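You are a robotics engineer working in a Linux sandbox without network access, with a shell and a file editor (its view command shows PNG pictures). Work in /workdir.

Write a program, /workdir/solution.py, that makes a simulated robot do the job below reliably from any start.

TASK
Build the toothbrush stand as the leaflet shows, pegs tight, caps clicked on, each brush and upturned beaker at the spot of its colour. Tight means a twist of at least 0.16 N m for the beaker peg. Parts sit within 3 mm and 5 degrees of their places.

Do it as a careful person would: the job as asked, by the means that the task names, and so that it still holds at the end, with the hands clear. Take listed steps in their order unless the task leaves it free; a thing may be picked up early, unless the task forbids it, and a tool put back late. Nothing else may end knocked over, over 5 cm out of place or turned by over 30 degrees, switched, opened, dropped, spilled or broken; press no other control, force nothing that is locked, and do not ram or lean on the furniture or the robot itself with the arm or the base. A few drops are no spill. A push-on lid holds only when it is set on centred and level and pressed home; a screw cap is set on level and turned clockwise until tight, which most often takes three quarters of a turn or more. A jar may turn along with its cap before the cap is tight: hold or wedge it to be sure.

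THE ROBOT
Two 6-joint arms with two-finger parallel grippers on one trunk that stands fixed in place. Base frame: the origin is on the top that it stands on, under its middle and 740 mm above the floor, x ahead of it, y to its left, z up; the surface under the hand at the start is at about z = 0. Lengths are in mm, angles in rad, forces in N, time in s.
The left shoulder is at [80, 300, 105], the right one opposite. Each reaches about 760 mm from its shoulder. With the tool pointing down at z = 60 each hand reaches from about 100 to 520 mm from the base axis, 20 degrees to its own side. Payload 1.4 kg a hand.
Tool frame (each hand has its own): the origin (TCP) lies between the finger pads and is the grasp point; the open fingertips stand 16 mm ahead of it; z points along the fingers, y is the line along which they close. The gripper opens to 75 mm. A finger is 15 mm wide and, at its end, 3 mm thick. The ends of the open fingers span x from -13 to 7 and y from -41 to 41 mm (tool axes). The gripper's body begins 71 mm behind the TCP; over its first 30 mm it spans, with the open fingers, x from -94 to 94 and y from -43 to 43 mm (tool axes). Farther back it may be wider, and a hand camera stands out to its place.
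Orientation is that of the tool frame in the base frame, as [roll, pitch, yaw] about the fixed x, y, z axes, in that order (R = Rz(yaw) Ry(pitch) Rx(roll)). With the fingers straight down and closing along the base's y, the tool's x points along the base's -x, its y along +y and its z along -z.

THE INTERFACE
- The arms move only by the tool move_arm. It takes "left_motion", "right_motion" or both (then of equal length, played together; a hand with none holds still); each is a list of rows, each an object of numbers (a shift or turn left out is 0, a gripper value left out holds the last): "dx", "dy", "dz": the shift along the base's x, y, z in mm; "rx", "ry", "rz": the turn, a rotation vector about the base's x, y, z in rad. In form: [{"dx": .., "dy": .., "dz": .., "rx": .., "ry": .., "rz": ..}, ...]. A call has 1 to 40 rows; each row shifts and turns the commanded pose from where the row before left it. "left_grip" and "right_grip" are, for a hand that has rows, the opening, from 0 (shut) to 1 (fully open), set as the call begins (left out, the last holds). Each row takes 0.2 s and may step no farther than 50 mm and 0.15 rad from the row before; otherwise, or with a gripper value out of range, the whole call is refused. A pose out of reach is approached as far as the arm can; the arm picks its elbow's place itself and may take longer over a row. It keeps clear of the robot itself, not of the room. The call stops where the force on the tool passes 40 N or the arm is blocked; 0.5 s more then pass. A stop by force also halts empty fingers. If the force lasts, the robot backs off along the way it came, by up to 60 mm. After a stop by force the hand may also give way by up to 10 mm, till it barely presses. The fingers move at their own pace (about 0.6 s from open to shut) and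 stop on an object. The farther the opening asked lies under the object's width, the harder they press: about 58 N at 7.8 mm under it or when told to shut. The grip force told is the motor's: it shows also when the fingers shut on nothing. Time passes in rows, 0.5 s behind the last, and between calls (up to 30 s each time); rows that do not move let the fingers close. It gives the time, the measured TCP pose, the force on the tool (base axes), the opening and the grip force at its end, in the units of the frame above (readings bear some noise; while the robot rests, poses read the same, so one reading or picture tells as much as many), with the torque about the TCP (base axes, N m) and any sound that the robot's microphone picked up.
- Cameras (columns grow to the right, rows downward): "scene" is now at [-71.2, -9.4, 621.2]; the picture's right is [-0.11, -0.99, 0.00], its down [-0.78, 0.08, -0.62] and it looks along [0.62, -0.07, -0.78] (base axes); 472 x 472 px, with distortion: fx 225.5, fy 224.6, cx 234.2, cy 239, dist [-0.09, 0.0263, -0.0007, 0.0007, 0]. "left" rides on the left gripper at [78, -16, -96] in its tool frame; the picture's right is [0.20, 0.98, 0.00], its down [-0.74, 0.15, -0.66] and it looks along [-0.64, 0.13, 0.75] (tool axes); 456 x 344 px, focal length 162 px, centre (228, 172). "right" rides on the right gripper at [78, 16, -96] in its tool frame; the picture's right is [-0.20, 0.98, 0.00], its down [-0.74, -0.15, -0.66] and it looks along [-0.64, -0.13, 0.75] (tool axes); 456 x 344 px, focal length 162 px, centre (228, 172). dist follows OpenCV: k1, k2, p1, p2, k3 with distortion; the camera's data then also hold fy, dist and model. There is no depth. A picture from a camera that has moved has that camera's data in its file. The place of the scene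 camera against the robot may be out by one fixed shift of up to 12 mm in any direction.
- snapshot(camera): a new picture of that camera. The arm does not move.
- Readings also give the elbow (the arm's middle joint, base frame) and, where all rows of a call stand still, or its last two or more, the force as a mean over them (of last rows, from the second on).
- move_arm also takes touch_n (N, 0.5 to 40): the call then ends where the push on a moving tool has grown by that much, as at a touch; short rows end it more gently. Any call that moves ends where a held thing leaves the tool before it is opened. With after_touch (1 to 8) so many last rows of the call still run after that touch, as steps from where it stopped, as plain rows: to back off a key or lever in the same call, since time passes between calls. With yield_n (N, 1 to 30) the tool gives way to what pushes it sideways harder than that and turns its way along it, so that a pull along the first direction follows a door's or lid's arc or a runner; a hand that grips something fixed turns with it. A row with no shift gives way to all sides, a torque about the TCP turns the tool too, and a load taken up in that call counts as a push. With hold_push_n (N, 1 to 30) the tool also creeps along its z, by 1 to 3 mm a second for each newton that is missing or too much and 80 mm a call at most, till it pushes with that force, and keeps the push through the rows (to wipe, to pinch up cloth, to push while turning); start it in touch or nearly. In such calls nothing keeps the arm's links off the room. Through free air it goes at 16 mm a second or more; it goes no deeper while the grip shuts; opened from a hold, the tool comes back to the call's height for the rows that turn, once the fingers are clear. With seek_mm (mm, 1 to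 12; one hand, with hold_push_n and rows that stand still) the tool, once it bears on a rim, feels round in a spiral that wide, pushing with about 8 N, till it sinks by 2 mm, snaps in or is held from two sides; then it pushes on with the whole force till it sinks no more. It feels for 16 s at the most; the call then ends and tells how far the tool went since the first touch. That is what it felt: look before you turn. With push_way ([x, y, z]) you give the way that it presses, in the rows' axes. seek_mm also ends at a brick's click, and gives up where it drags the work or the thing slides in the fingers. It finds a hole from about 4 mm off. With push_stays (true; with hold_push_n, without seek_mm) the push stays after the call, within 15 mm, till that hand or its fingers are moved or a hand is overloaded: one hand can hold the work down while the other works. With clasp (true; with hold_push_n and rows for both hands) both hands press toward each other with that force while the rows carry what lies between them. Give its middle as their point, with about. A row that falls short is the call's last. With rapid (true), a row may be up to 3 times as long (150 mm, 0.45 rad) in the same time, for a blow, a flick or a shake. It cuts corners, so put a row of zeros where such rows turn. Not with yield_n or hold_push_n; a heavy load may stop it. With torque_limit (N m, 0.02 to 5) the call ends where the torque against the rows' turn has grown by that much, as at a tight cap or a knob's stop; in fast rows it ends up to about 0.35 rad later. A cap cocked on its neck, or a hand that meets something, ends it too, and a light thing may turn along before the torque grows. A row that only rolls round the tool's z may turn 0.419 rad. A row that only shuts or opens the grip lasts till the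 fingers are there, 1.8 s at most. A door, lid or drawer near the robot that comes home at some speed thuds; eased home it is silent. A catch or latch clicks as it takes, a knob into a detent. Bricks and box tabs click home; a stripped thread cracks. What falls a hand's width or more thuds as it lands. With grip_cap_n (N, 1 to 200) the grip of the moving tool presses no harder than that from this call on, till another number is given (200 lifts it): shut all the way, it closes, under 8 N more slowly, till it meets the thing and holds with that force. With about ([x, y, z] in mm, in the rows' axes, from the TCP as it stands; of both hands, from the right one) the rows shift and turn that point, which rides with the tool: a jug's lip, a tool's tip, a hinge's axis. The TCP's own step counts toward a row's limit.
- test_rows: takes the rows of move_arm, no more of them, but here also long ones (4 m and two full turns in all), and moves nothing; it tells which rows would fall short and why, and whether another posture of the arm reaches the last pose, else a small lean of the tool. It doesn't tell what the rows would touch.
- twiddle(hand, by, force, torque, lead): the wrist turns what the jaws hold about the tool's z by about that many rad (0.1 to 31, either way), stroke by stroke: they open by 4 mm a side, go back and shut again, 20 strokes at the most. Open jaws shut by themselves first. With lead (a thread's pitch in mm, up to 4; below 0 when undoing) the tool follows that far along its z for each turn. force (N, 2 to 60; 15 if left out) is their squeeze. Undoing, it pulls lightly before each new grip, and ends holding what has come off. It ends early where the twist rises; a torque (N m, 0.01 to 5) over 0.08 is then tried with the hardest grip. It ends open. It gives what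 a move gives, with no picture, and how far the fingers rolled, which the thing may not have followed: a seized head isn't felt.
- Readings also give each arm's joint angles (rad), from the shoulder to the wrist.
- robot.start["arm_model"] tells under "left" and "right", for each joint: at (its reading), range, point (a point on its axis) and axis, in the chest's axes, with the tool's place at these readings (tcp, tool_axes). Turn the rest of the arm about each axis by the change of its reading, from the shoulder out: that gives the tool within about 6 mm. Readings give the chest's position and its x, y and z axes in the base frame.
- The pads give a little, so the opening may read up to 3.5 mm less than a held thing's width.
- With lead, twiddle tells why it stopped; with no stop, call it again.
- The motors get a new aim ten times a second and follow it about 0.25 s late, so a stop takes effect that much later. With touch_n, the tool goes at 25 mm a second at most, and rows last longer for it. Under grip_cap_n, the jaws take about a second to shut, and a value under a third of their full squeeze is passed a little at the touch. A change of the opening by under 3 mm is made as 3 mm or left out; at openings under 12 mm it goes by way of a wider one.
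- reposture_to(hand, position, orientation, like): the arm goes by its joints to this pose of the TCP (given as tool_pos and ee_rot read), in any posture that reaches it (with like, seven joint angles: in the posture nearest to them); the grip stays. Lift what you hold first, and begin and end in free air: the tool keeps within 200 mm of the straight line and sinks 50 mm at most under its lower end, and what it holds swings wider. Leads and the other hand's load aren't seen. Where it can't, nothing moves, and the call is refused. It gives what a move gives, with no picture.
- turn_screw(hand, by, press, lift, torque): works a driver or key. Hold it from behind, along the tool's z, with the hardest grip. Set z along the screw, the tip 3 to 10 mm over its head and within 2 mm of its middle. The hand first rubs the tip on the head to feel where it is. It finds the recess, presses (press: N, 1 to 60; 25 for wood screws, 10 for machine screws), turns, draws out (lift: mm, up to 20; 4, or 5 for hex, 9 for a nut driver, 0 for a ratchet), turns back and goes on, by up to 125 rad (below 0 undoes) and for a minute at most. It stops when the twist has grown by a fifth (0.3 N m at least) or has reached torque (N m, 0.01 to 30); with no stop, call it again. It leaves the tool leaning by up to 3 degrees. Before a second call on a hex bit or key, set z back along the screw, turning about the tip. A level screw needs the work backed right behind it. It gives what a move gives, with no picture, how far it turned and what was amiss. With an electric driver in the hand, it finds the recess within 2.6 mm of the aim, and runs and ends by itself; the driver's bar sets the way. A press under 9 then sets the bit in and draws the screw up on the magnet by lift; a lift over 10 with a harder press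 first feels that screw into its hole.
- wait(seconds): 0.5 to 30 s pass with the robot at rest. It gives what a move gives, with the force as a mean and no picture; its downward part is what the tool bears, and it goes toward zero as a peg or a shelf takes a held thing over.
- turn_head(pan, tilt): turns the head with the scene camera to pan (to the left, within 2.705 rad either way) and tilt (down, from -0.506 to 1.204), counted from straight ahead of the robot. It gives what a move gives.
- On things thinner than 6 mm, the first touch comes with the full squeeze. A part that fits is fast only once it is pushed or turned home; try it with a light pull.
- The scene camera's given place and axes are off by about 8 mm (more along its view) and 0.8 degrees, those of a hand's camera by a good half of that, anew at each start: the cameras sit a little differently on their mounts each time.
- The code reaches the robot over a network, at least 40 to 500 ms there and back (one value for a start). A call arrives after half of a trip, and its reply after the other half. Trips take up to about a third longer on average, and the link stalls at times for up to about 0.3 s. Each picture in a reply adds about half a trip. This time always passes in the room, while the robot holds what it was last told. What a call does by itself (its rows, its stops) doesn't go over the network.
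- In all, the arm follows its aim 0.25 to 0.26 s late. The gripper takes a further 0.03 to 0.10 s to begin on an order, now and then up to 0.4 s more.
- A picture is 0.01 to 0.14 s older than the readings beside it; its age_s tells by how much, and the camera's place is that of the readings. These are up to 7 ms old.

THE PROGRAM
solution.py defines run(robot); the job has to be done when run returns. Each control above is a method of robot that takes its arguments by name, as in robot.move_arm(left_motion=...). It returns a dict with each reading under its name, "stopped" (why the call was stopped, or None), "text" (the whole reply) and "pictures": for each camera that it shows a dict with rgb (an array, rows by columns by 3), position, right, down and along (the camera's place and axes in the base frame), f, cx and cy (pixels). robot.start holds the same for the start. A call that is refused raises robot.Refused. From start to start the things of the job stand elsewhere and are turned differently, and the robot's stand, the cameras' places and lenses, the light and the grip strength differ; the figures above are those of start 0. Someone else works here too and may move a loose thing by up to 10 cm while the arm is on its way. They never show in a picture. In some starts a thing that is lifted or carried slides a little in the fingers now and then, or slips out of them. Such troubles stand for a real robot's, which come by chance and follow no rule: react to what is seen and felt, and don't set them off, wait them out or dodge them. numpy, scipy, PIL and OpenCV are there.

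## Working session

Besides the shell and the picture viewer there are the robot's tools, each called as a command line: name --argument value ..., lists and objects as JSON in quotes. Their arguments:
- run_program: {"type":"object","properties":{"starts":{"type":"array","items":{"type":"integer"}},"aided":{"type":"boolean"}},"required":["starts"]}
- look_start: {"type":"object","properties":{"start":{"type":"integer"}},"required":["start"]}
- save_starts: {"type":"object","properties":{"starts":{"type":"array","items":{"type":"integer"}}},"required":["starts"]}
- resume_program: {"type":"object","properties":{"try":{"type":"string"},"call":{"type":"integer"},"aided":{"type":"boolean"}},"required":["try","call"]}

Start 0 reads:
time_s: 0.0
left_tool_pos: [397.0, 294.5, 114.7]
left_ee_rot: [-3.131, -0.012, -3.136]
left_force: [-1.0, 0.2, 0.9]
left_wrist_torque: [0.0, -0.01, 0.01]
left_finger_gap: 74.9
left_grasp_force: 0.0
left_joint angles: [0.009, 0.438, 0.0, 1.332, 1.384, 1.56, 0.014]
left_elbow: [191.9, 299.2, 344.0]
right_tool_pos: [252.0, -487.4, 118.6]
right_ee_rot: [-3.135, -0.006, -3.138]
right_force: [0.2, 0.0, -0.2]
right_wrist_torque: [0.0, 0.0, -0.01]
right_finger_gap: 74.9
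right_grasp_force: 0.0
right_joint angles: [-0.665, 0.112, 0.0, 1.735, 1.297, 1.58, -0.67]
right_elbow: [98.9, -329.9, 367.0]
chest position: [0.2, 0.1, 105.0]
chest axes: [[1.0, 0.0, 0.0], [0.0, 1.0, 0.0], [0.0, 0.0, 1.0]]
head pan, tilt: [-0.105, 0.902]
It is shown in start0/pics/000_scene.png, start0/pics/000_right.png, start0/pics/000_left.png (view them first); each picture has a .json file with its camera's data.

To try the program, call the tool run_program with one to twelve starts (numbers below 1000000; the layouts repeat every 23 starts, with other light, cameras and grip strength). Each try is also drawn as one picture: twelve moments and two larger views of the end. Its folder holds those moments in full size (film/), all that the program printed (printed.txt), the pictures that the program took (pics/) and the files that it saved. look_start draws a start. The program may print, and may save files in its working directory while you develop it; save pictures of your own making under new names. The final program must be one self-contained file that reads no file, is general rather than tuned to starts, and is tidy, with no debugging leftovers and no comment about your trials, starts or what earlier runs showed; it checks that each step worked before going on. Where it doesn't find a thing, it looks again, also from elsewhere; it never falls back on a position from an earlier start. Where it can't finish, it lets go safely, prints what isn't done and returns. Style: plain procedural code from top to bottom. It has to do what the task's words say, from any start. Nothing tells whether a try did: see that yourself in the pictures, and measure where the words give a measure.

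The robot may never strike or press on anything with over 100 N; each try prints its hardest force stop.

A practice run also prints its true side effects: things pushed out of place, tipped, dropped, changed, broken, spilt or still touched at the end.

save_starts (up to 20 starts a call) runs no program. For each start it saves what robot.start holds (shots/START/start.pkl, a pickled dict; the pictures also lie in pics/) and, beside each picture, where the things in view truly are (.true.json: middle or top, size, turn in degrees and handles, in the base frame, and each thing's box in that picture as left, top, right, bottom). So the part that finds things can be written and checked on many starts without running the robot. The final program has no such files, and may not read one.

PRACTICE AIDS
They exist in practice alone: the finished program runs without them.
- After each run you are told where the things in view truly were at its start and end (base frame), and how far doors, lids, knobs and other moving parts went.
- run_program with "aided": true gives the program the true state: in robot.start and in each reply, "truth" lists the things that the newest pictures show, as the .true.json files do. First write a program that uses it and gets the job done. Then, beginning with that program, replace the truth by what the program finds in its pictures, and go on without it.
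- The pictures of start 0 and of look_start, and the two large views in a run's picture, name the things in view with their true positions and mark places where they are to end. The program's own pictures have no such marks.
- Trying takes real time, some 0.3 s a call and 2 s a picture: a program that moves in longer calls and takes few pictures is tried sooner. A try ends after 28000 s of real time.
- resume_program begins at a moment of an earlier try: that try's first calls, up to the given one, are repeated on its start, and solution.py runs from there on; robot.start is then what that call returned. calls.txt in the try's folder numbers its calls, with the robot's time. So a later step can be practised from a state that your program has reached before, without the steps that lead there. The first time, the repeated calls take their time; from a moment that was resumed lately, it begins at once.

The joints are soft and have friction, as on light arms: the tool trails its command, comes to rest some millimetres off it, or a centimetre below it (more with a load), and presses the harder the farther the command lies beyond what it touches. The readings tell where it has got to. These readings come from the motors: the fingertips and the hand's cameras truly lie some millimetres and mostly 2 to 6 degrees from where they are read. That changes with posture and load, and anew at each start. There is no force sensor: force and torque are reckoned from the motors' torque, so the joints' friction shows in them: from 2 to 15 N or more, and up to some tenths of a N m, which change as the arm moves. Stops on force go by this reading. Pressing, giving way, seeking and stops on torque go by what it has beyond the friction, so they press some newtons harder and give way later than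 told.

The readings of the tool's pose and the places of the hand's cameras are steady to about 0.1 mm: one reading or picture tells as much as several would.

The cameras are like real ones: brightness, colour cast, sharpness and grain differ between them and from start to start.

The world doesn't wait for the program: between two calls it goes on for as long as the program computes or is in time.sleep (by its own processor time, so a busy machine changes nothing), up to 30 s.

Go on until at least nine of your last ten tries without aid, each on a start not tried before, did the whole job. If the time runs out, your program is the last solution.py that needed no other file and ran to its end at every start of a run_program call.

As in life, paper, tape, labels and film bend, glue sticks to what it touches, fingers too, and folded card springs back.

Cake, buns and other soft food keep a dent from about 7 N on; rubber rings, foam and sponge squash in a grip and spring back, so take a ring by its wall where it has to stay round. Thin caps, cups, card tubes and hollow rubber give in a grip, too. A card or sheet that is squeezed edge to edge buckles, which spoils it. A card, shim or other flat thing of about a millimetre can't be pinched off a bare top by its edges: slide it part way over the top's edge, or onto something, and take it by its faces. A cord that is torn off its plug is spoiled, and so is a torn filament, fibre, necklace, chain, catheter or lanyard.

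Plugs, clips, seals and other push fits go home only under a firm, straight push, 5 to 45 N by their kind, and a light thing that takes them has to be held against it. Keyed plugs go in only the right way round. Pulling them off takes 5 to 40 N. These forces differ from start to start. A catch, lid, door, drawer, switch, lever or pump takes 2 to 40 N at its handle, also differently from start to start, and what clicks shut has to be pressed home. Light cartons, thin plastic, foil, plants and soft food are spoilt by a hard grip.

```bash
cd /workdir; ls -laR . | head -50; cat start0/pics/*.json; nproc; free -g; python3 -V
```

```text
.:
total 16
drwxr-xr-x  4 agent agent 4096 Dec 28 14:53 .
drwxr-xr-x 22 root  root  4096 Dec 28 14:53 ..
drwxr-xr-x  2 agent agent 4096 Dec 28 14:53 pics
drwxr-xr-x  3 agent agent 4096 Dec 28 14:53 start0

./pics:
total 8
drwxr-xr-x 2 agent agent 4096 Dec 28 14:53 .
drwxr-xr-x 4 agent agent 4096 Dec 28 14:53 ..

./start0:
total 12
drwxr-xr-x 3 agent agent 4096 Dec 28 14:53 .
drwxr-xr-x 4 agent agent 4096 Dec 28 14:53 ..
drwxr-xr-x 2 agent agent 4096 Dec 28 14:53 pics

./start0/pics:
total 784
drwxr-xr-x 2 agent agent   4096 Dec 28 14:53 .
drwxr-xr-x 3 agent agent   4096 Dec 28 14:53 ..
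-rw-r--r-- 1 agent agent    195 Jan  1  1970 000_left.json
-rw-r--r-- 1 agent agent 224266 Jan  1  1970 000_left.png
-rw-r--r-- 1 agent agent    198 Jan  1  1970 000_right.json
-rw-r--r-- 1 agent agent 215112 Jan  1  1970 000_right.png
-rw-r--r-- 1 agent agent    272 Jan  1  1970 000_scene.json
-rw-r--r-- 1 agent agent 338477 Jan  1  1970 000_scene.png
{"position": [320.4, 278.6, 212.5], "right": [-0.2069, 0.9783, -0.0073], "down": [0.746, 0.1627, 0.6457], "along": [0.6329, 0.1281, -0.7636], "f": 162.5, "cx": 228.0, "cy": 172.0, "age_s": 0.034}{"position": [173.6, -470.6, 215.9], "right": [0.1996, 0.9798, -0.0084], "down": [0.7425, -0.1457, 0.6539], "along": [0.6395, -0.1368, -0.7566], "f": 162.5, "cx": 228.0, "cy": 172.0, "age_s": 0.023}{"position": [-71.2, -9.4, 621.2], "right": [-0.1052, -0.9944, 0.0], "down": [-0.7803, 0.0826, -0.6199], "along": [0.6164, -0.0652, -0.7847], "f": 225.5, "cx": 234.2, "cy": 239.0, "fy": 224.6, "dist": [-0.09, 0.0263, -0.0007, 0.0007, 0], "model": "radial", "age_s": 0.024}2
               total        used        free      shared  buff/cache   available
Mem:               3           0           3           0           0           3
Swap:              0           0           0
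Python 3.13.15
```

View /workdir/start0/pics/000_scene.png

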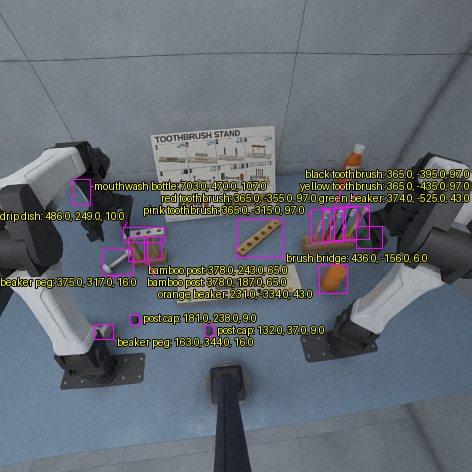

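View /workdir/start0/pics/000_left.png

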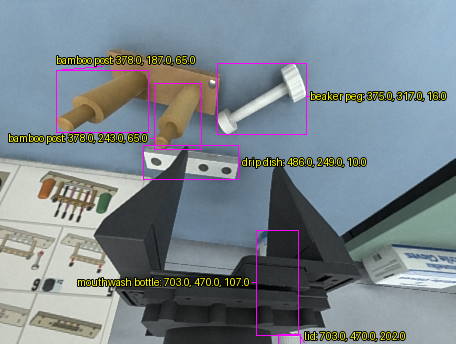

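View /workdir/start0/pics/000_right.png

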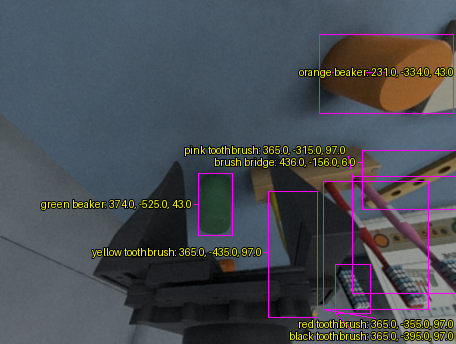

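save_starts --starts '[0,1,2,3,4,5,6,7,8,9,10,11,12,13,14,15,16,17,18,19]'

```text
shots/0: start.pkl, pics/000_scene.true.json, pics/000_right.true.json, pics/000_left.true.json
shots/1: start.pkl, pics/000_scene.true.json, pics/000_right.true.json, pics/000_left.true.json
shots/2: start.pkl, pics/000_scene.true.json, pics/000_right.true.json, pics/000_left.true.json
shots/3: start.pkl, pics/000_scene.true.json, pics/000_right.true.json, pics/000_left.true.json
shots/4: start.pkl, pics/000_scene.true.json, pics/000_right.true.json, pics/000_left.true.json
shots/5: start.pkl, pics/000_scene.true.json, pics/000_right.true.json, pics/000_left.true.json
shots/6: start.pkl, pics/000_scene.true.json, pics/000_right.true.json, pics/000_left.true.json
shots/7: start.pkl, pics/000_scene.true.json, pics/000_right.true.json, pics/000_left.true.json
shots/8: start.pkl, pics/000_scene.true.json, pics/000_right.true.json, pics/000_left.true.json
shots/9: start.pkl, pics/000_scene.true.json, pics/000_right.true.json, pics/000_left.true.json
shots/10: start.pkl, pics/000_scene.true.json, pics/000_right.true.json, pics/000_left.true.json
shots/11: start.pkl, pics/000_scene.true.json, pics/000_right.true.json, pics/000_left.true.json
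shots/12: start.pkl, pics/000_scene.true.json, pics/000_right.true.json, pics/000_left.true.json
shots/13: start.pkl, pics/000_scene.true.json, pics/000_right.true.json, pics/000_left.true.json
shots/14: start.pkl, pics/000_scene.true.json, pics/000_right.true.json, pics/000_left.true.json
shots/15: start.pkl, pics/000_scene.true.json, pics/000_right.true.json, pics/000_left.true.json
shots/16: start.pkl, pics/000_scene.true.json, pics/000_right.true.json, pics/000_left.true.json
shots/17: start.pkl, pics/000_scene.true.json, pics/000_right.true.json, pics/000_left.true.json
shots/18: start.pkl, pics/000_scene.true.json, pics/000_right.true.json, pics/000_left.true.json
shots/19: start.pkl, pics/000_scene.true.json, pics/000_right.true.json, pics/000_left.true.json
```

look_start --start 1

```text
time_s: 0.0
left_tool_pos: [397.4, 294.4, 117.4]
left_ee_rot: [-3.131, -0.012, -3.138]
left_force: [0.1, -0.4, -0.7]
left_wrist_torque: [0.03, 0.0, 0.0]
left_finger_gap: 75.0
left_grasp_force: 0.1
left_joint angles: [0.009, 0.442, 0.0, 1.318, 1.396, 1.56, 0.012]
left_elbow: [192.9, 299.0, 344.1]
right_tool_pos: [212.2, -515.2, 123.4]
right_ee_rot: [-3.137, -0.012, 3.129]
right_force: [-0.3, -0.1, -0.1]
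right_wrist_torque: [0.02, 0.0, -0.02]
right_finger_gap: 75.0
right_grasp_force: 0.1
right_joint angles: [-0.826, 0.077, 0.0, 1.756, 1.314, 1.583, -0.813]
right_elbow: [86.8, -330.1, 368.3]
chest position: [0.0, 0.1, 104.8]
chest axes: [[1.0, 0.0, 0.0], [0.0, 1.0, 0.0], [0.0, 0.0, 1.0]]
head pan, tilt: [-0.155, 0.929]
pictures: runs/002_start1/pics/000_scene.png, runs/002_start1/pics/000_right.png, runs/002_start1/pics/000_left.png
```

```bash
cd /workdir; ls -R shots/0 runs; cat shots/0/pics/000_scene.true.json; echo; python3 -c "
import pickle
s=pickle.load(open('shots/0/start.pkl','rb'))
for k,v in s.items():
    if k=='pictures':
        for c,p in v.items(): print(c,{a:(b if a!='rgb' else b.shape) for a,b in p.items()})
    else: print(k,':',v)
"; pip list 2>/dev/null
```

```text
runs:
002_start1

runs/002_start1:
pics

runs/002_start1/pics:
000_left.json
000_left.png
000_right.json
000_right.png
000_scene.json
000_scene.png

shots/0:
pics
start.pkl

shots/0/pics:
000_left.json
000_left.png
000_left.true.json
000_right.json
000_right.png
000_right.true.json
000_scene.json
000_scene.png
000_scene.true.json
{"time_s": 0.0, "things": [{"name": "drip dish", "centre": [486.0, 249.0, 10.0], "size": [140.0, 32.0, 19.0], "yaw": 94.0, "tilt": 0, "foot_top_z": [0.0, 19.0], "box": [123, 227, 164, 242]}, {"name": "brush bridge", "centre": [436.0, -156.0, 6.0], "size": [204.0, 34.0, 12.0], "yaw": 128.0, "tilt": 0, "foot_top_z": [0.0, 12.0], "box": [236, 219, 282, 257]}, {"name": "bamboo post", "centre": [378.0, 243.0, 65.0], "size": [19.0, 19.0, 115.0], "yaw": -90.0, "tilt": 0, "foot_top_z": [7.0, 122.0], "box": [128, 237, 144, 261]}, {"name": "bamboo post", "centre": [378.0, 187.0, 65.0], "size": [19.0, 19.0, 115.0], "yaw": -90.0, "tilt": 0, "foot_top_z": [7.0, 122.0], "box":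 [147, 236, 161, 259]}, {"name": "green beaker", "centre": [374.0, -525.0, 43.0], "size": [56.0, 56.0, 86.0], "yaw": -119.0, "tilt": 0, "foot_top_z": [0.0, 86.0], "box": [356, 226, 382, 248]}, {"name": "orange beaker", "centre": [231.0, -334.0, 43.0], "size": [56.0, 56.0, 86.0], "yaw": 126.0, "tilt": 0, "foot_top_z": [0.0, 86.0], "box": [319, 264, 347, 293]}, {"name": "red toothbrush", "centre": [365.0, -355.0, 97.0], "size": [12.0, 18.0, 185.0], "yaw": -90.0, "tilt": 0, "foot_top_z": [4.0, 189.0], "box": [323, 208, 343, 241]}, {"name": "yellow toothbrush", "centre": [365.0, -435.0, 97.0], "size": [12.0, 18.0, 185.0], "yaw": -90.0, "tilt": 0, "foot_top_z": [4.0, 189.0], "box": [345, 206, 369, 239]}, {"name": "pink toothbrush", "centre": [365.0, -315.0, 97.0], "size": [12.0, 18.0, 185.0], "yaw": -90.0, "tilt": 0, "foot_top_z": [4.0, 189.0], "box": [311, 209, 330, 242]}, {"name": "black toothbrush", "centre": [365.0, -395.0, 97.0], "size": [12.0, 18.0, 185.0], "yaw": -90.0, "tilt": 0, "foot_top_z": [4.0, 189.0], "box": [334, 207, 356, 240]}, {"name": "post cap", "centre": [132.0, 37.0, 9.0], "size": [21.0, 21.0, 17.0], "yaw": 167.0, "tilt": 0, "foot_top_z": [0.0, 17.0], "box": [205, 325, 213, 336]}, {"name": "beaker peg", "centre": [163.0, 344.0, 16.0], "size": [36.0, 36.0, 95.0], "yaw": 74.0, "tilt": 87, "foot_top_z": [-4.0, 36.0], "box": [94, 324, 113, 339]}, {"name": "post cap", "centre": [181.0, 238.0, 9.0], "size": [21.0, 21.0, 17.0], "yaw": 179.0, "tilt": 0, "foot_top_z": [0.0, 17.0], "box": [130, 315, 139, 324]}, {"name": "beaker peg", "centre": [375.0, 317.0, 16.0], "size": [36.0, 36.0, 95.0], "yaw": -45.0, "tilt": 87, "foot_top_z": [-4.0, 36.0], "box": [102, 249, 133, 275]}, {"name": "mouthwash bottle", "centre": [703.0, 470.0, 107.0], "size": [76.0, 76.0, 213.0],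 "yaw": -95.0, "tilt": 0, "foot_top_z": [0.0, 213.0], "box": [73, 179, 90, 205]}, {"name": "lid", "centre": [703.0, 470.0, 202.0], "size": [38.0, 38.0, 30.0], "yaw": -95.0, "tilt": 0, "foot_top_z": [187.0, 217.0]}]}
stopped : None
text : time_s: 0.0
left_tool_pos: [397.0, 294.5, 114.7]
left_ee_rot: [-3.131, -0.012, -3.136]
left_force: [-1.0, 0.2, 0.9]
left_wrist_torque: [0.0, -0.01, 0.01]
left_finger_gap: 74.9
left_grasp_force: 0.0
left_joint angles: [0.009, 0.438, 0.0, 1.332, 1.384, 1.56, 0.014]
left_elbow: [191.9, 299.2, 344.0]
right_tool_pos: [252.0, -487.4, 118.6]
right_ee_rot: [-3.135, -0.006, -3.138]
right_force: [0.2, 0.0, -0.2]
right_wrist_torque: [0.0, 0.0, -0.01]
right_finger_gap: 74.9
right_grasp_force: 0.0
right_joint angles: [-0.665, 0.112, 0.0, 1.735, 1.297, 1.58, -0.67]
right_elbow: [98.9, -329.9, 367.0]
chest position: [0.2, 0.1, 105.0]
chest axes: [[1.0, 0.0, 0.0], [0.0, 1.0, 0.0], [0.0, 0.0, 1.0]]
head pan, tilt: [-0.105, 0.902]
time_s : 0.0
left_tool_pos : [397.0, 294.5, 114.7]
left_ee_rot : [-3.131, -0.012, -3.136]
left_force : [-1.0, 0.2, 0.9]
left_wrist_torque : [0.0, -0.01, 0.01]
left_finger_gap : 74.9
left_grasp_force : 0.0
left_joint angles : [0.009, 0.438, 0.0, 1.332, 1.384, 1.56, 0.014]
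left_elbow : [191.9, 299.2, 344.0]
right_tool_pos : [252.0, -487.4, 118.6]
right_ee_rot : [-3.135, -0.006, -3.138]
right_force : [0.2, 0.0, -0.2]
right_wrist_torque : [0.0, 0.0, -0.01]
right_finger_gap : 74.9
right_grasp_force : 0.0
right_joint angles : [-0.665, 0.112, 0.0, 1.735, 1.297, 1.58, -0.67]
right_elbow : [98.9, -329.9, 367.0]
chest position : [0.2, 0.1, 105.0]
chest axes : [[1.0, 0.0, 0.0], [0.0, 1.0, 0.0], [0.0, 0.0, 1.0]]
head pan, tilt : [-0.105, 0.902]
scene {'position': array([-71.2,  -9.4, 621.2]), 'right': array([-0.1052, -0.9944,  0.    ]), 'down': array([-0.7803,  0.0826, -0.6199]), 'along': array([ 0.6164, -0.0652, -0.7847]), 'f': 225.5, 'cx': 234.2, 'cy': 239.0, 'fy': 224.6, 'dist': array([-0.09  ,  0.0263, -0.0007,  0.0007,  0.    ]), 'model': 'radial', 'age_s': 0.024, 'rgb': (472, 472, 3)}
right {'position': array([ 173.6, -470.6,  215.9]), 'right': array([ 0.1996,  0.9798, -0.0084]), 'down': array([ 0.7425, -0.1457,  0.6539]), 'along': array([ 0.6395, -0.1368, -0.7566]), 'f': 162.5, 'cx': 228.0, 'cy': 172.0, 'age_s': 0.023, 'rgb': (344, 456, 3)}
left {'position': array([320.4, 278.6, 212.5]), 'right': array([-0.2069,  0.9783, -0.0073]), 'down': array([0.746 , 0.1627, 0.6457]), 'along': array([ 0.6329,  0.1281, -0.7636]), 'f': 162.5, 'cx': 228.0, 'cy': 172.0, 'age_s': 0.034, 'rgb': (344, 456, 3)}
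arm_model : {'left': {'at': [0.00925, 0.43825, 0.0, 1.33151, 1.38457, 1.5605, 0.01379], 'range': [[-2.58309, 3.01942], [-1.53589, 2.05949], [0.0, 0.0], [0.03491, 3.05433], [-1.53589, 1.53589], [0.03491, 3.10669], [-2.05949, 2.05949]], 'point': [[60.0, 300.0, -40.9], [80.0, 299.8, 0.0], [80.0, 299.8, 0.0], [192.0, 298.7, 239.1], [444.0, 296.4, 249.5], [482.6, 296.1, 175.0], [442.6, 296.1, 140.2]], 'axis': [[0.0, 0.0, -1.0], [0.0093, 1.0, 0.0], [0.0, 0.0, 0.0], [0.0093, 1.0, 0.0], [0.0093, 1.0, 0.0], [0.9999, -0.0093, -0.0127], [0.0128, 0.0101, 0.9999]], 'slides': [False, False, False, False, False, False, False], 'tcp': [397.0, 294.5, 9.8], 'tool_axes': [[-0.9999, -0.0045, 0.0128], [-0.0046, 0.9999, -0.01], [-0.0128, -0.0101, -0.9999]]}, 'right': {'at': [-0.66567, 0.11083, 0.0, 1.73451, 1.29626, 1.57987, -0.66933], 'range': [[-2.58309, 3.01942], [-1.53589, 2.05949], [0.0, 0.0], [0.03491, 3.05433], [-1.53589, 1.53589], [0.03491, 3.10669], [-2.05949, 2.05949]], 'point': [[60.0, -300.0, -40.9], [75.7, -312.3, 0.0], [75.7, -312.3, 0.0], [98.7, -330.4, 262.4], [297.0, -486.1, 253.7], [328.0, -510.5, 179.7], [296.8, -486.3, 144.4]], 'axis': [[0.0, 0.0, 1.0], [0.6176, 0.7865, 0.0], [0.0, 0.0, 0.0], [0.6176, 0.7865, 0.0], [0.6176, 0.7865, 0.0], [-0.7865, 0.6176, 0.0002], [-0.0058, -0.0071, -1.0]], 'slides': [False, False, False, False, False, False, False], 'tcp': [252.0, -487.4, 13.7], 'tool_axes': [[-1.0, -0.0036, 0.0058], [-0.0037, 1.0, -0.0071], [-0.0058, -0.0071, -1.0]]}}
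```

View /workdir/runs/002_start1/pics/000_scene.png

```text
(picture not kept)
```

```bash
cd /workdir; mkdir -p v; python3 -c "
from PIL import Image
for s in (0,1):
    im=Image.open(f'shots/{s}/pics/000_scene.png').crop((60,80,420,380)); im.resize((1440,1200),Image.LANCZOS).save(f'v/s{s}.png')
"
python3 - <<'E'
import json,glob
for s in range(20):
    th={}
    print('start',s)
    seen=set()
    for c in ('scene','left','right'):
        for t in json.load(open(f'/workdir/shots/{s}/pics/000_{c}.true.json'))['things']:
            k=(t['name'],tuple(t['centre']))
            if k in seen: continue
            seen.add(k)
    print('  '+'; '.join(f"{n} {int(c[0])},{int(c[1])}" for n,c in sorted(seen)))
E
python3 -c "import cv2,scipy,numpy;print(cv2.__version__,scipy.__version__,numpy.__version__)"; python3 -m pip list 2>/dev/null
```

```text
start 0
  bamboo post 378,187; bamboo post 378,243; beaker peg 163,344; beaker peg 375,317; black toothbrush 365,-395; brush bridge 436,-156; drip dish 486,249; green beaker 374,-525; lid 703,470; mouthwash bottle 703,470; orange beaker 231,-334; pink toothbrush 365,-315; post cap 132,37; post cap 181,238; red toothbrush 365,-355; yellow toothbrush 365,-435
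start 1
  bamboo post 378,137; bamboo post 378,193; beaker peg 205,370; beaker peg 325,313; black toothbrush 365,-445; brush bridge 450,-171; drip dish 450,70; green beaker 293,-606; lid 703,420; mouthwash bottle 703,420; orange beaker 216,-361; pink toothbrush 365,-365; post cap 143,222; post cap 284,155; red toothbrush 365,-405; yellow toothbrush 365,-485
start 2
  bamboo post 378,187; bamboo post 378,243; beaker peg 300,259; beaker peg 425,337; black toothbrush 365,-395; brush bridge 388,27; drip dish 156,55; green beaker 340,-513; lid 703,470; mouthwash bottle 703,470; orange beaker 151,-228; pink toothbrush 365,-315; post cap 125,158; post cap 318,180; red toothbrush 365,-355; yellow toothbrush 365,-435
start 3
  bamboo post 378,187; bamboo post 378,243; beaker peg 276,324; beaker peg 447,283; black toothbrush 365,-395; brush bridge 433,-171; drip dish 416,31; green beaker 230,-504; lid 703,470; mouthwash bottle 703,470; orange beaker 121,-169; pink toothbrush 365,-315; post cap 159,152; post cap 272,191; red toothbrush 365,-355; yellow toothbrush 368,-431
start 4
  bamboo post 378,187; bamboo post 378,243; beaker peg 271,399; beaker peg 392,308; black toothbrush 365,-395; brush bridge 154,-294; drip dish 472,175; green beaker 248,-439; lid 703,470; mouthwash bottle 703,470; orange beaker 269,-347; pink toothbrush 365,-315; post cap 93,178; post cap 351,55; red toothbrush 365,-355; yellow toothbrush 365,-435
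start 5
  bamboo post 378,187; bamboo post 378,243; beaker peg 356,429; beaker peg 467,313; black toothbrush 362,-395; brush bridge 90,-80; drip dish 417,32; green beaker 220,-451; mouthwash bottle 703,470; orange beaker 198,-353; pink toothbrush 365,-315; post cap 189,199; post cap 262,165; red toothbrush 365,-355; stand foot 258,-60; yellow toothbrush 363,-435
start 6
  bamboo post 378,187; bamboo post 378,243; beaker peg 169,369; beaker peg 264,248; black toothbrush 365,-395; brush bridge 347,-109; drip dish 119,-61; green beaker 207,-531; leaflet 518,-68; mouthwash bottle 703,470; orange beaker 151,-224; pink toothbrush 365,-315; post cap 172,104; post cap 215,169; red toothbrush 365,-355; yellow toothbrush 365,-435
start 7
  bamboo post 378,187; bamboo post 378,243; beaker peg 272,340; black toothbrush 365,-395; brush bridge 466,-159; drip dish 418,43; green beaker 132,-475; leaflet 619,-11; mouthwash bottle 703,470; orange beaker 199,-328; pink toothbrush 365,-315; post cap 212,166; post cap 297,184; red toothbrush 365,-355; stand foot 258,-60; yellow toothbrush 368,-432
start 8
  bamboo post 378,187; bamboo post 378,243; beaker peg 209,338; beaker peg 441,360; black toothbrush 365,-395; brush bridge 356,-91; drip dish 471,-77; green beaker 285,-531; lid 703,470; mouthwash bottle 703,470; orange beaker 253,-393; pink toothbrush 365,-315; post cap 224,188; post cap 288,160; red toothbrush 365,-355; yellow toothbrush 365,-435
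start 9
  bamboo post 470,289; bamboo post 510,329; beaker peg 323,548; beaker peg 565,480; black toothbrush 49,-113; brush bridge 247,7; drip dish 367,149; green beaker -112,25; leaflet 475,-62; orange beaker -67,242; pink toothbrush 106,-57; post cap 287,467; post cap 350,455; red toothbrush 78,-85; shower gel bottle 151,-490; yellow toothbrush 21,-141
start 10
  bamboo post 378,137; bamboo post 378,193; beaker peg 336,213; beaker peg 357,321; black toothbrush 365,-445; brush bridge 411,-185; drip dish 445,-20; green beaker 169,-499; lid 703,420; mouthwash bottle 703,420; orange beaker 202,-404; pink toothbrush 365,-365; post cap 259,126; post cap 355,48; red toothbrush 365,-405; yellow toothbrush 365,-485
start 11
  bamboo post 378,187; bamboo post 378,243; beaker peg 196,366; beaker peg 276,241; black toothbrush 365,-395; brush bridge 455,-232; drip dish 435,64; green beaker 289,-519; lid 703,470; mouthwash bottle 703,470; orange beaker 195,-317; pink toothbrush 365,-315; post cap 164,111; post cap 182,217; red toothbrush 365,-355; yellow toothbrush 365,-435
start 12
  bamboo post 378,187; bamboo post 378,243; beaker peg 262,337; beaker peg 495,300; black toothbrush 365,-395; brush bridge 408,19; drip dish 146,59; green beaker 262,-456; lid 703,470; mouthwash bottle 703,470; orange beaker 269,-319; pink toothbrush 365,-315; post cap 139,174; post cap 246,159; red toothbrush 365,-355; yellow toothbrush 368,-432
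start 13
  bamboo post 378,187; bamboo post 378,243; beaker peg 176,242; beaker peg 482,231; black toothbrush 365,-395; brush bridge 380,-121; drip dish 35,117; green beaker 208,-315; leaflet 591,-99; orange beaker 295,-307; pink toothbrush 365,-315; post cap 270,176; post cap 368,101; red toothbrush 365,-355; stand foot 258,-60; yellow toothbrush 365,-435
start 14
  bamboo post 378,137; bamboo post 378,193; beaker peg 263,320; beaker peg 502,249; black toothbrush 365,-445; brush bridge 435,-197; drip dish 433,-20; green beaker 232,-540; mouthwash bottle 703,420; orange beaker 185,-387; pink toothbrush 365,-365; post cap 103,118; post cap 218,103; red toothbrush 365,-405; stand foot 258,-110; yellow toothbrush 365,-485
start 15
  bamboo post 470,289; bamboo post 510,329; beaker peg 360,496; beaker peg 597,338; black toothbrush 49,-113; brush bridge 253,20; drip dish 440,222; green beaker -153,21; orange beaker -54,103; pink toothbrush 106,-57; post cap 269,397; post cap 294,433; red toothbrush 78,-85; shower gel bottle 151,-490; stand foot 211,199; yellow toothbrush 21,-141
start 16
  bamboo post 378,137; bamboo post 378,193; beaker peg 215,277; beaker peg 341,366; black toothbrush 362,-441; brush bridge 409,-111; drip dish 125,-48; green beaker 96,-540; leaflet 609,-62; mouthwash bottle 703,420; orange beaker 221,-389; pink toothbrush 365,-365; post cap 141,196; post cap 436,34; red toothbrush 364,-402; yellow toothbrush 365,-485
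start 17
  bamboo post 328,137; bamboo post 328,193; beaker peg 230,222; beaker peg 422,228; black toothbrush 315,-445; brush bridge 467,-373; drip dish 325,-211; green beaker 331,-560; lid 653,420; mouthwash bottle 653,420; orange beaker 196,-399; pink toothbrush 315,-365; post cap 104,-6; post cap 355,19; red toothbrush 315,-405; yellow toothbrush 315,-485
start 18
  bamboo post 378,187; bamboo post 378,243; beaker peg 168,311; beaker peg 409,360; black toothbrush 365,-395; brush bridge 422,-157; drip dish 388,57; green beaker 222,-486; leaflet 622,32; orange beaker 223,-314; pink toothbrush 365,-315; post cap 170,216; post cap 298,158; red toothbrush 365,-355; stand foot 258,-60; yellow toothbrush 365,-435
start 19
  bamboo post 328,137; bamboo post 328,193; beaker peg 390,361; black toothbrush 315,-445; brush bridge 377,-69; drip dish 258,263; green beaker 170,-501; mouthwash bottle 653,420; orange beaker 159,-399; pink toothbrush 315,-365; post cap 92,48; post cap 164,213; red toothbrush 315,-405; shower gel bottle 653,-640; shower gel bottle flip lid 653,-640; yellow toothbrush 315,-485
4.12.0 1.16.1 2.3.5
```

View /workdir/v/s0.png

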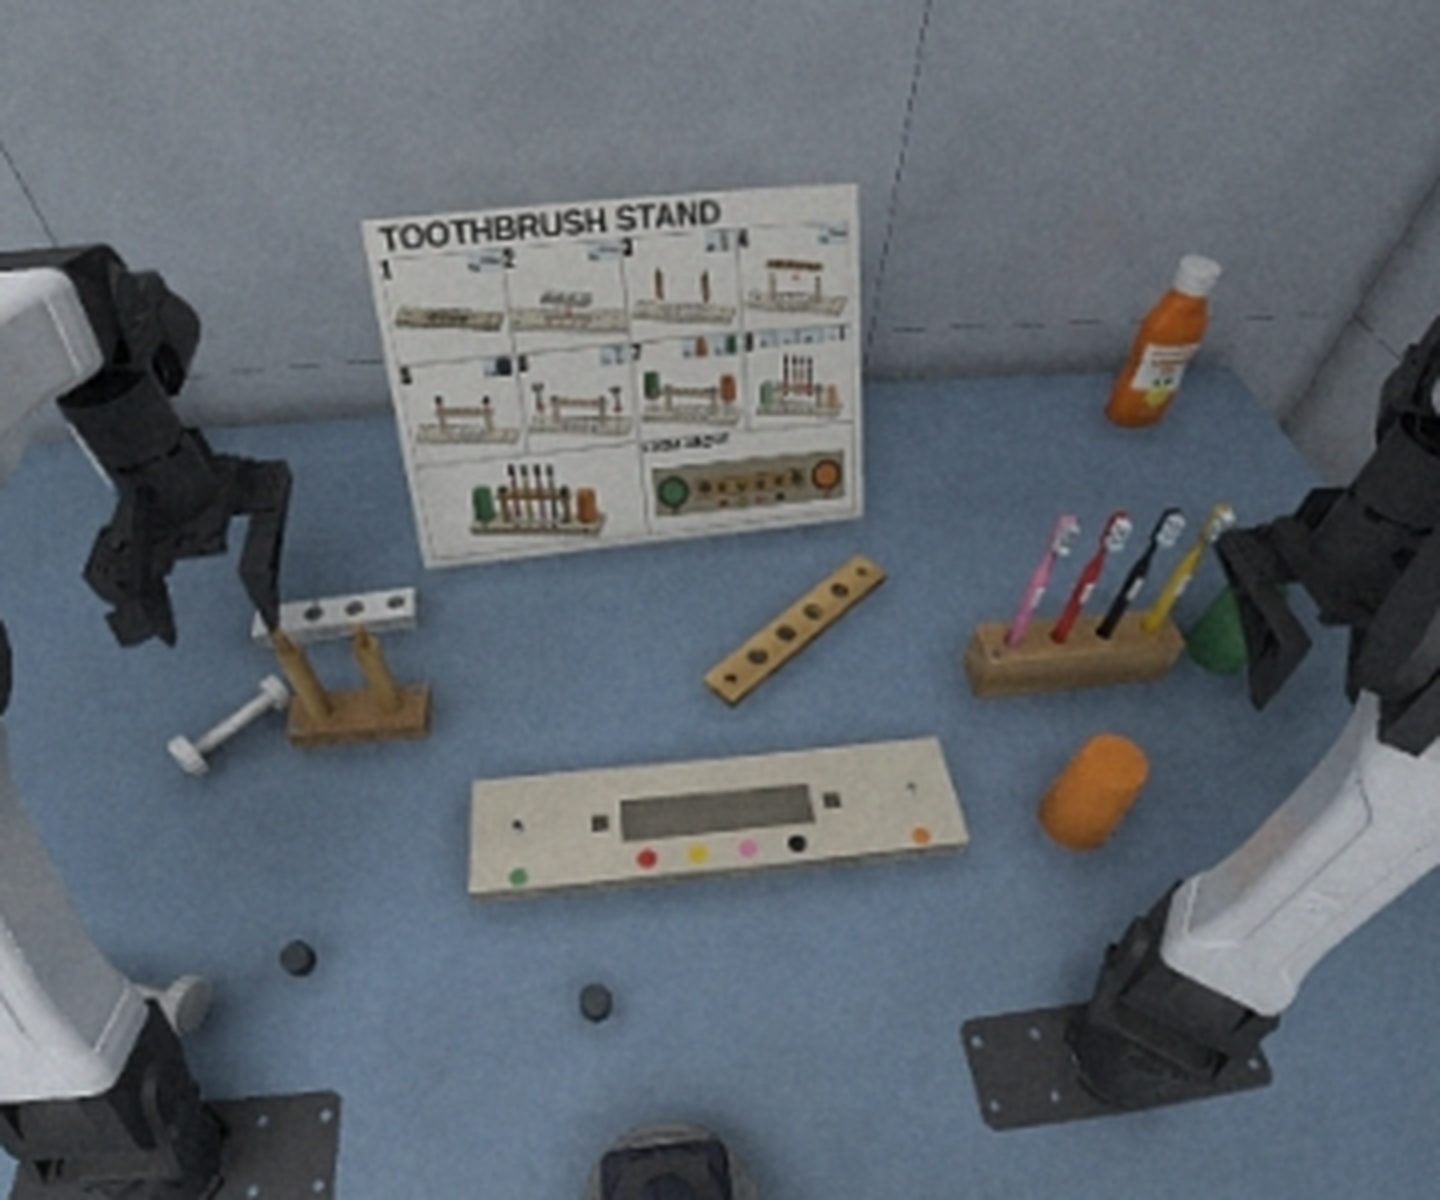

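View /workdir/v/s1.png

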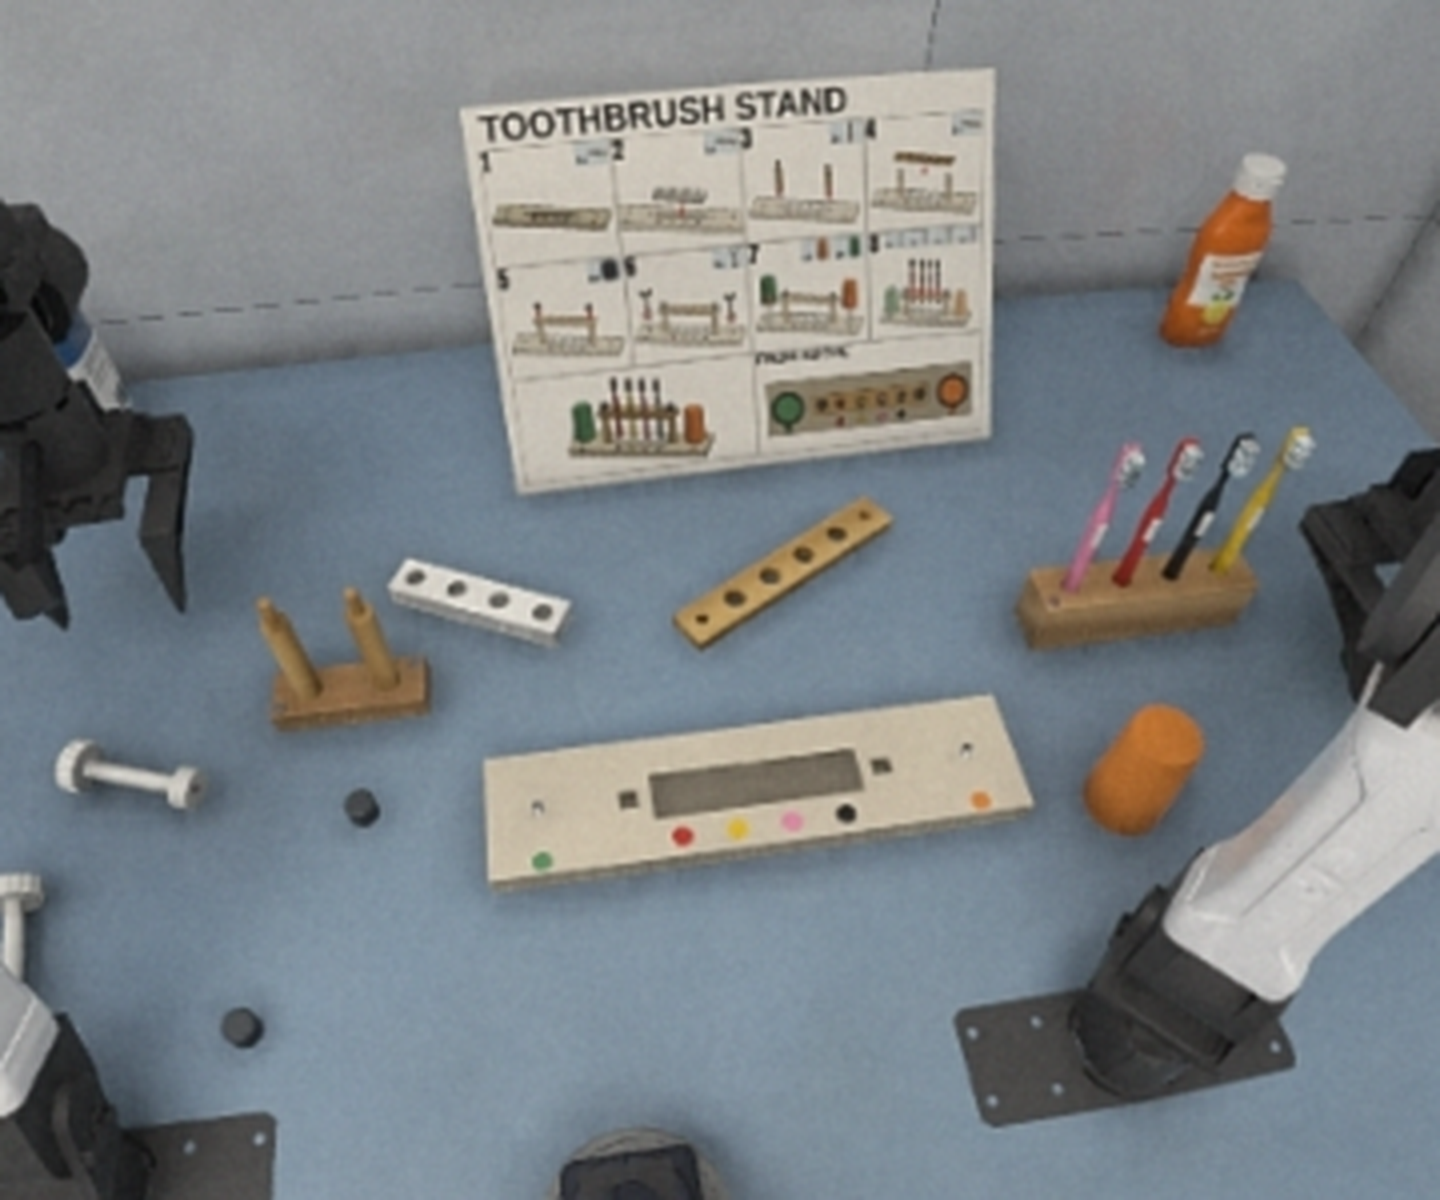

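save_starts --starts '[20,21,22,23,24,25,26,27,28,29,30,31,32,33,34,35,36,37,38,39]'

```text
shots/20: start.pkl, pics/000_scene.true.json, pics/000_right.true.json, pics/000_left.true.json
shots/21: start.pkl, pics/000_scene.true.json, pics/000_right.true.json, pics/000_left.true.json
shots/22: start.pkl, pics/000_scene.true.json, pics/000_right.true.json, pics/000_left.true.json
shots/23: start.pkl, pics/000_scene.true.json, pics/000_right.true.json, pics/000_left.true.json
shots/24: start.pkl, pics/000_scene.true.json, pics/000_right.true.json, pics/000_left.true.json
shots/25: start.pkl, pics/000_scene.true.json, pics/000_right.true.json, pics/000_left.true.json
shots/26: start.pkl, pics/000_scene.true.json, pics/000_right.true.json, pics/000_left.true.json
shots/27: start.pkl, pics/000_scene.true.json, pics/000_right.true.json, pics/000_left.true.json
shots/28: start.pkl, pics/000_scene.true.json, pics/000_right.true.json, pics/000_left.true.json
shots/29: start.pkl, pics/000_scene.true.json, pics/000_right.true.json, pics/000_left.true.json
shots/30: start.pkl, pics/000_scene.true.json, pics/000_right.true.json, pics/000_left.true.json
shots/31: start.pkl, pics/000_scene.true.json, pics/000_right.true.json, pics/000_left.true.json
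shots/32: start.pkl, pics/000_scene.true.json, pics/000_right.true.json, pics/000_left.true.json
shots/33: start.pkl, pics/000_scene.true.json, pics/000_right.true.json, pics/000_left.true.json
shots/34: start.pkl, pics/000_scene.true.json, pics/000_right.true.json, pics/000_left.true.json
shots/35: start.pkl, pics/000_scene.true.json, pics/000_right.true.json, pics/000_left.true.json
shots/36: start.pkl, pics/000_scene.true.json, pics/000_right.true.json, pics/000_left.true.json
shots/37: start.pkl, pics/000_scene.true.json, pics/000_right.true.json, pics/000_left.true.json
shots/38: start.pkl, pics/000_scene.true.json, pics/000_right.true.json, pics/000_left.true.json
shots/39: start.pkl, pics/000_scene.true.json, pics/000_right.true.json, pics/000_left.true.json
```

```bash
cd /workdir; python3 -c "
from PIL import Image, ImageDraw
for g in range(2):
    M=Image.new('RGB',(472*4,350*3))
    for i in range(12):
        s=g*12+i
        im=Image.open(f'shots/{s}/pics/000_scene.png').crop((0,70,472,420)); ImageDraw.Draw(im).text((5,5),str(s),fill='yellow')
        M.paste(im,((i%4)*472,(i//4)*350))
    M.save(f'v/m{g}.png')
"
```

```text
(no output)
```

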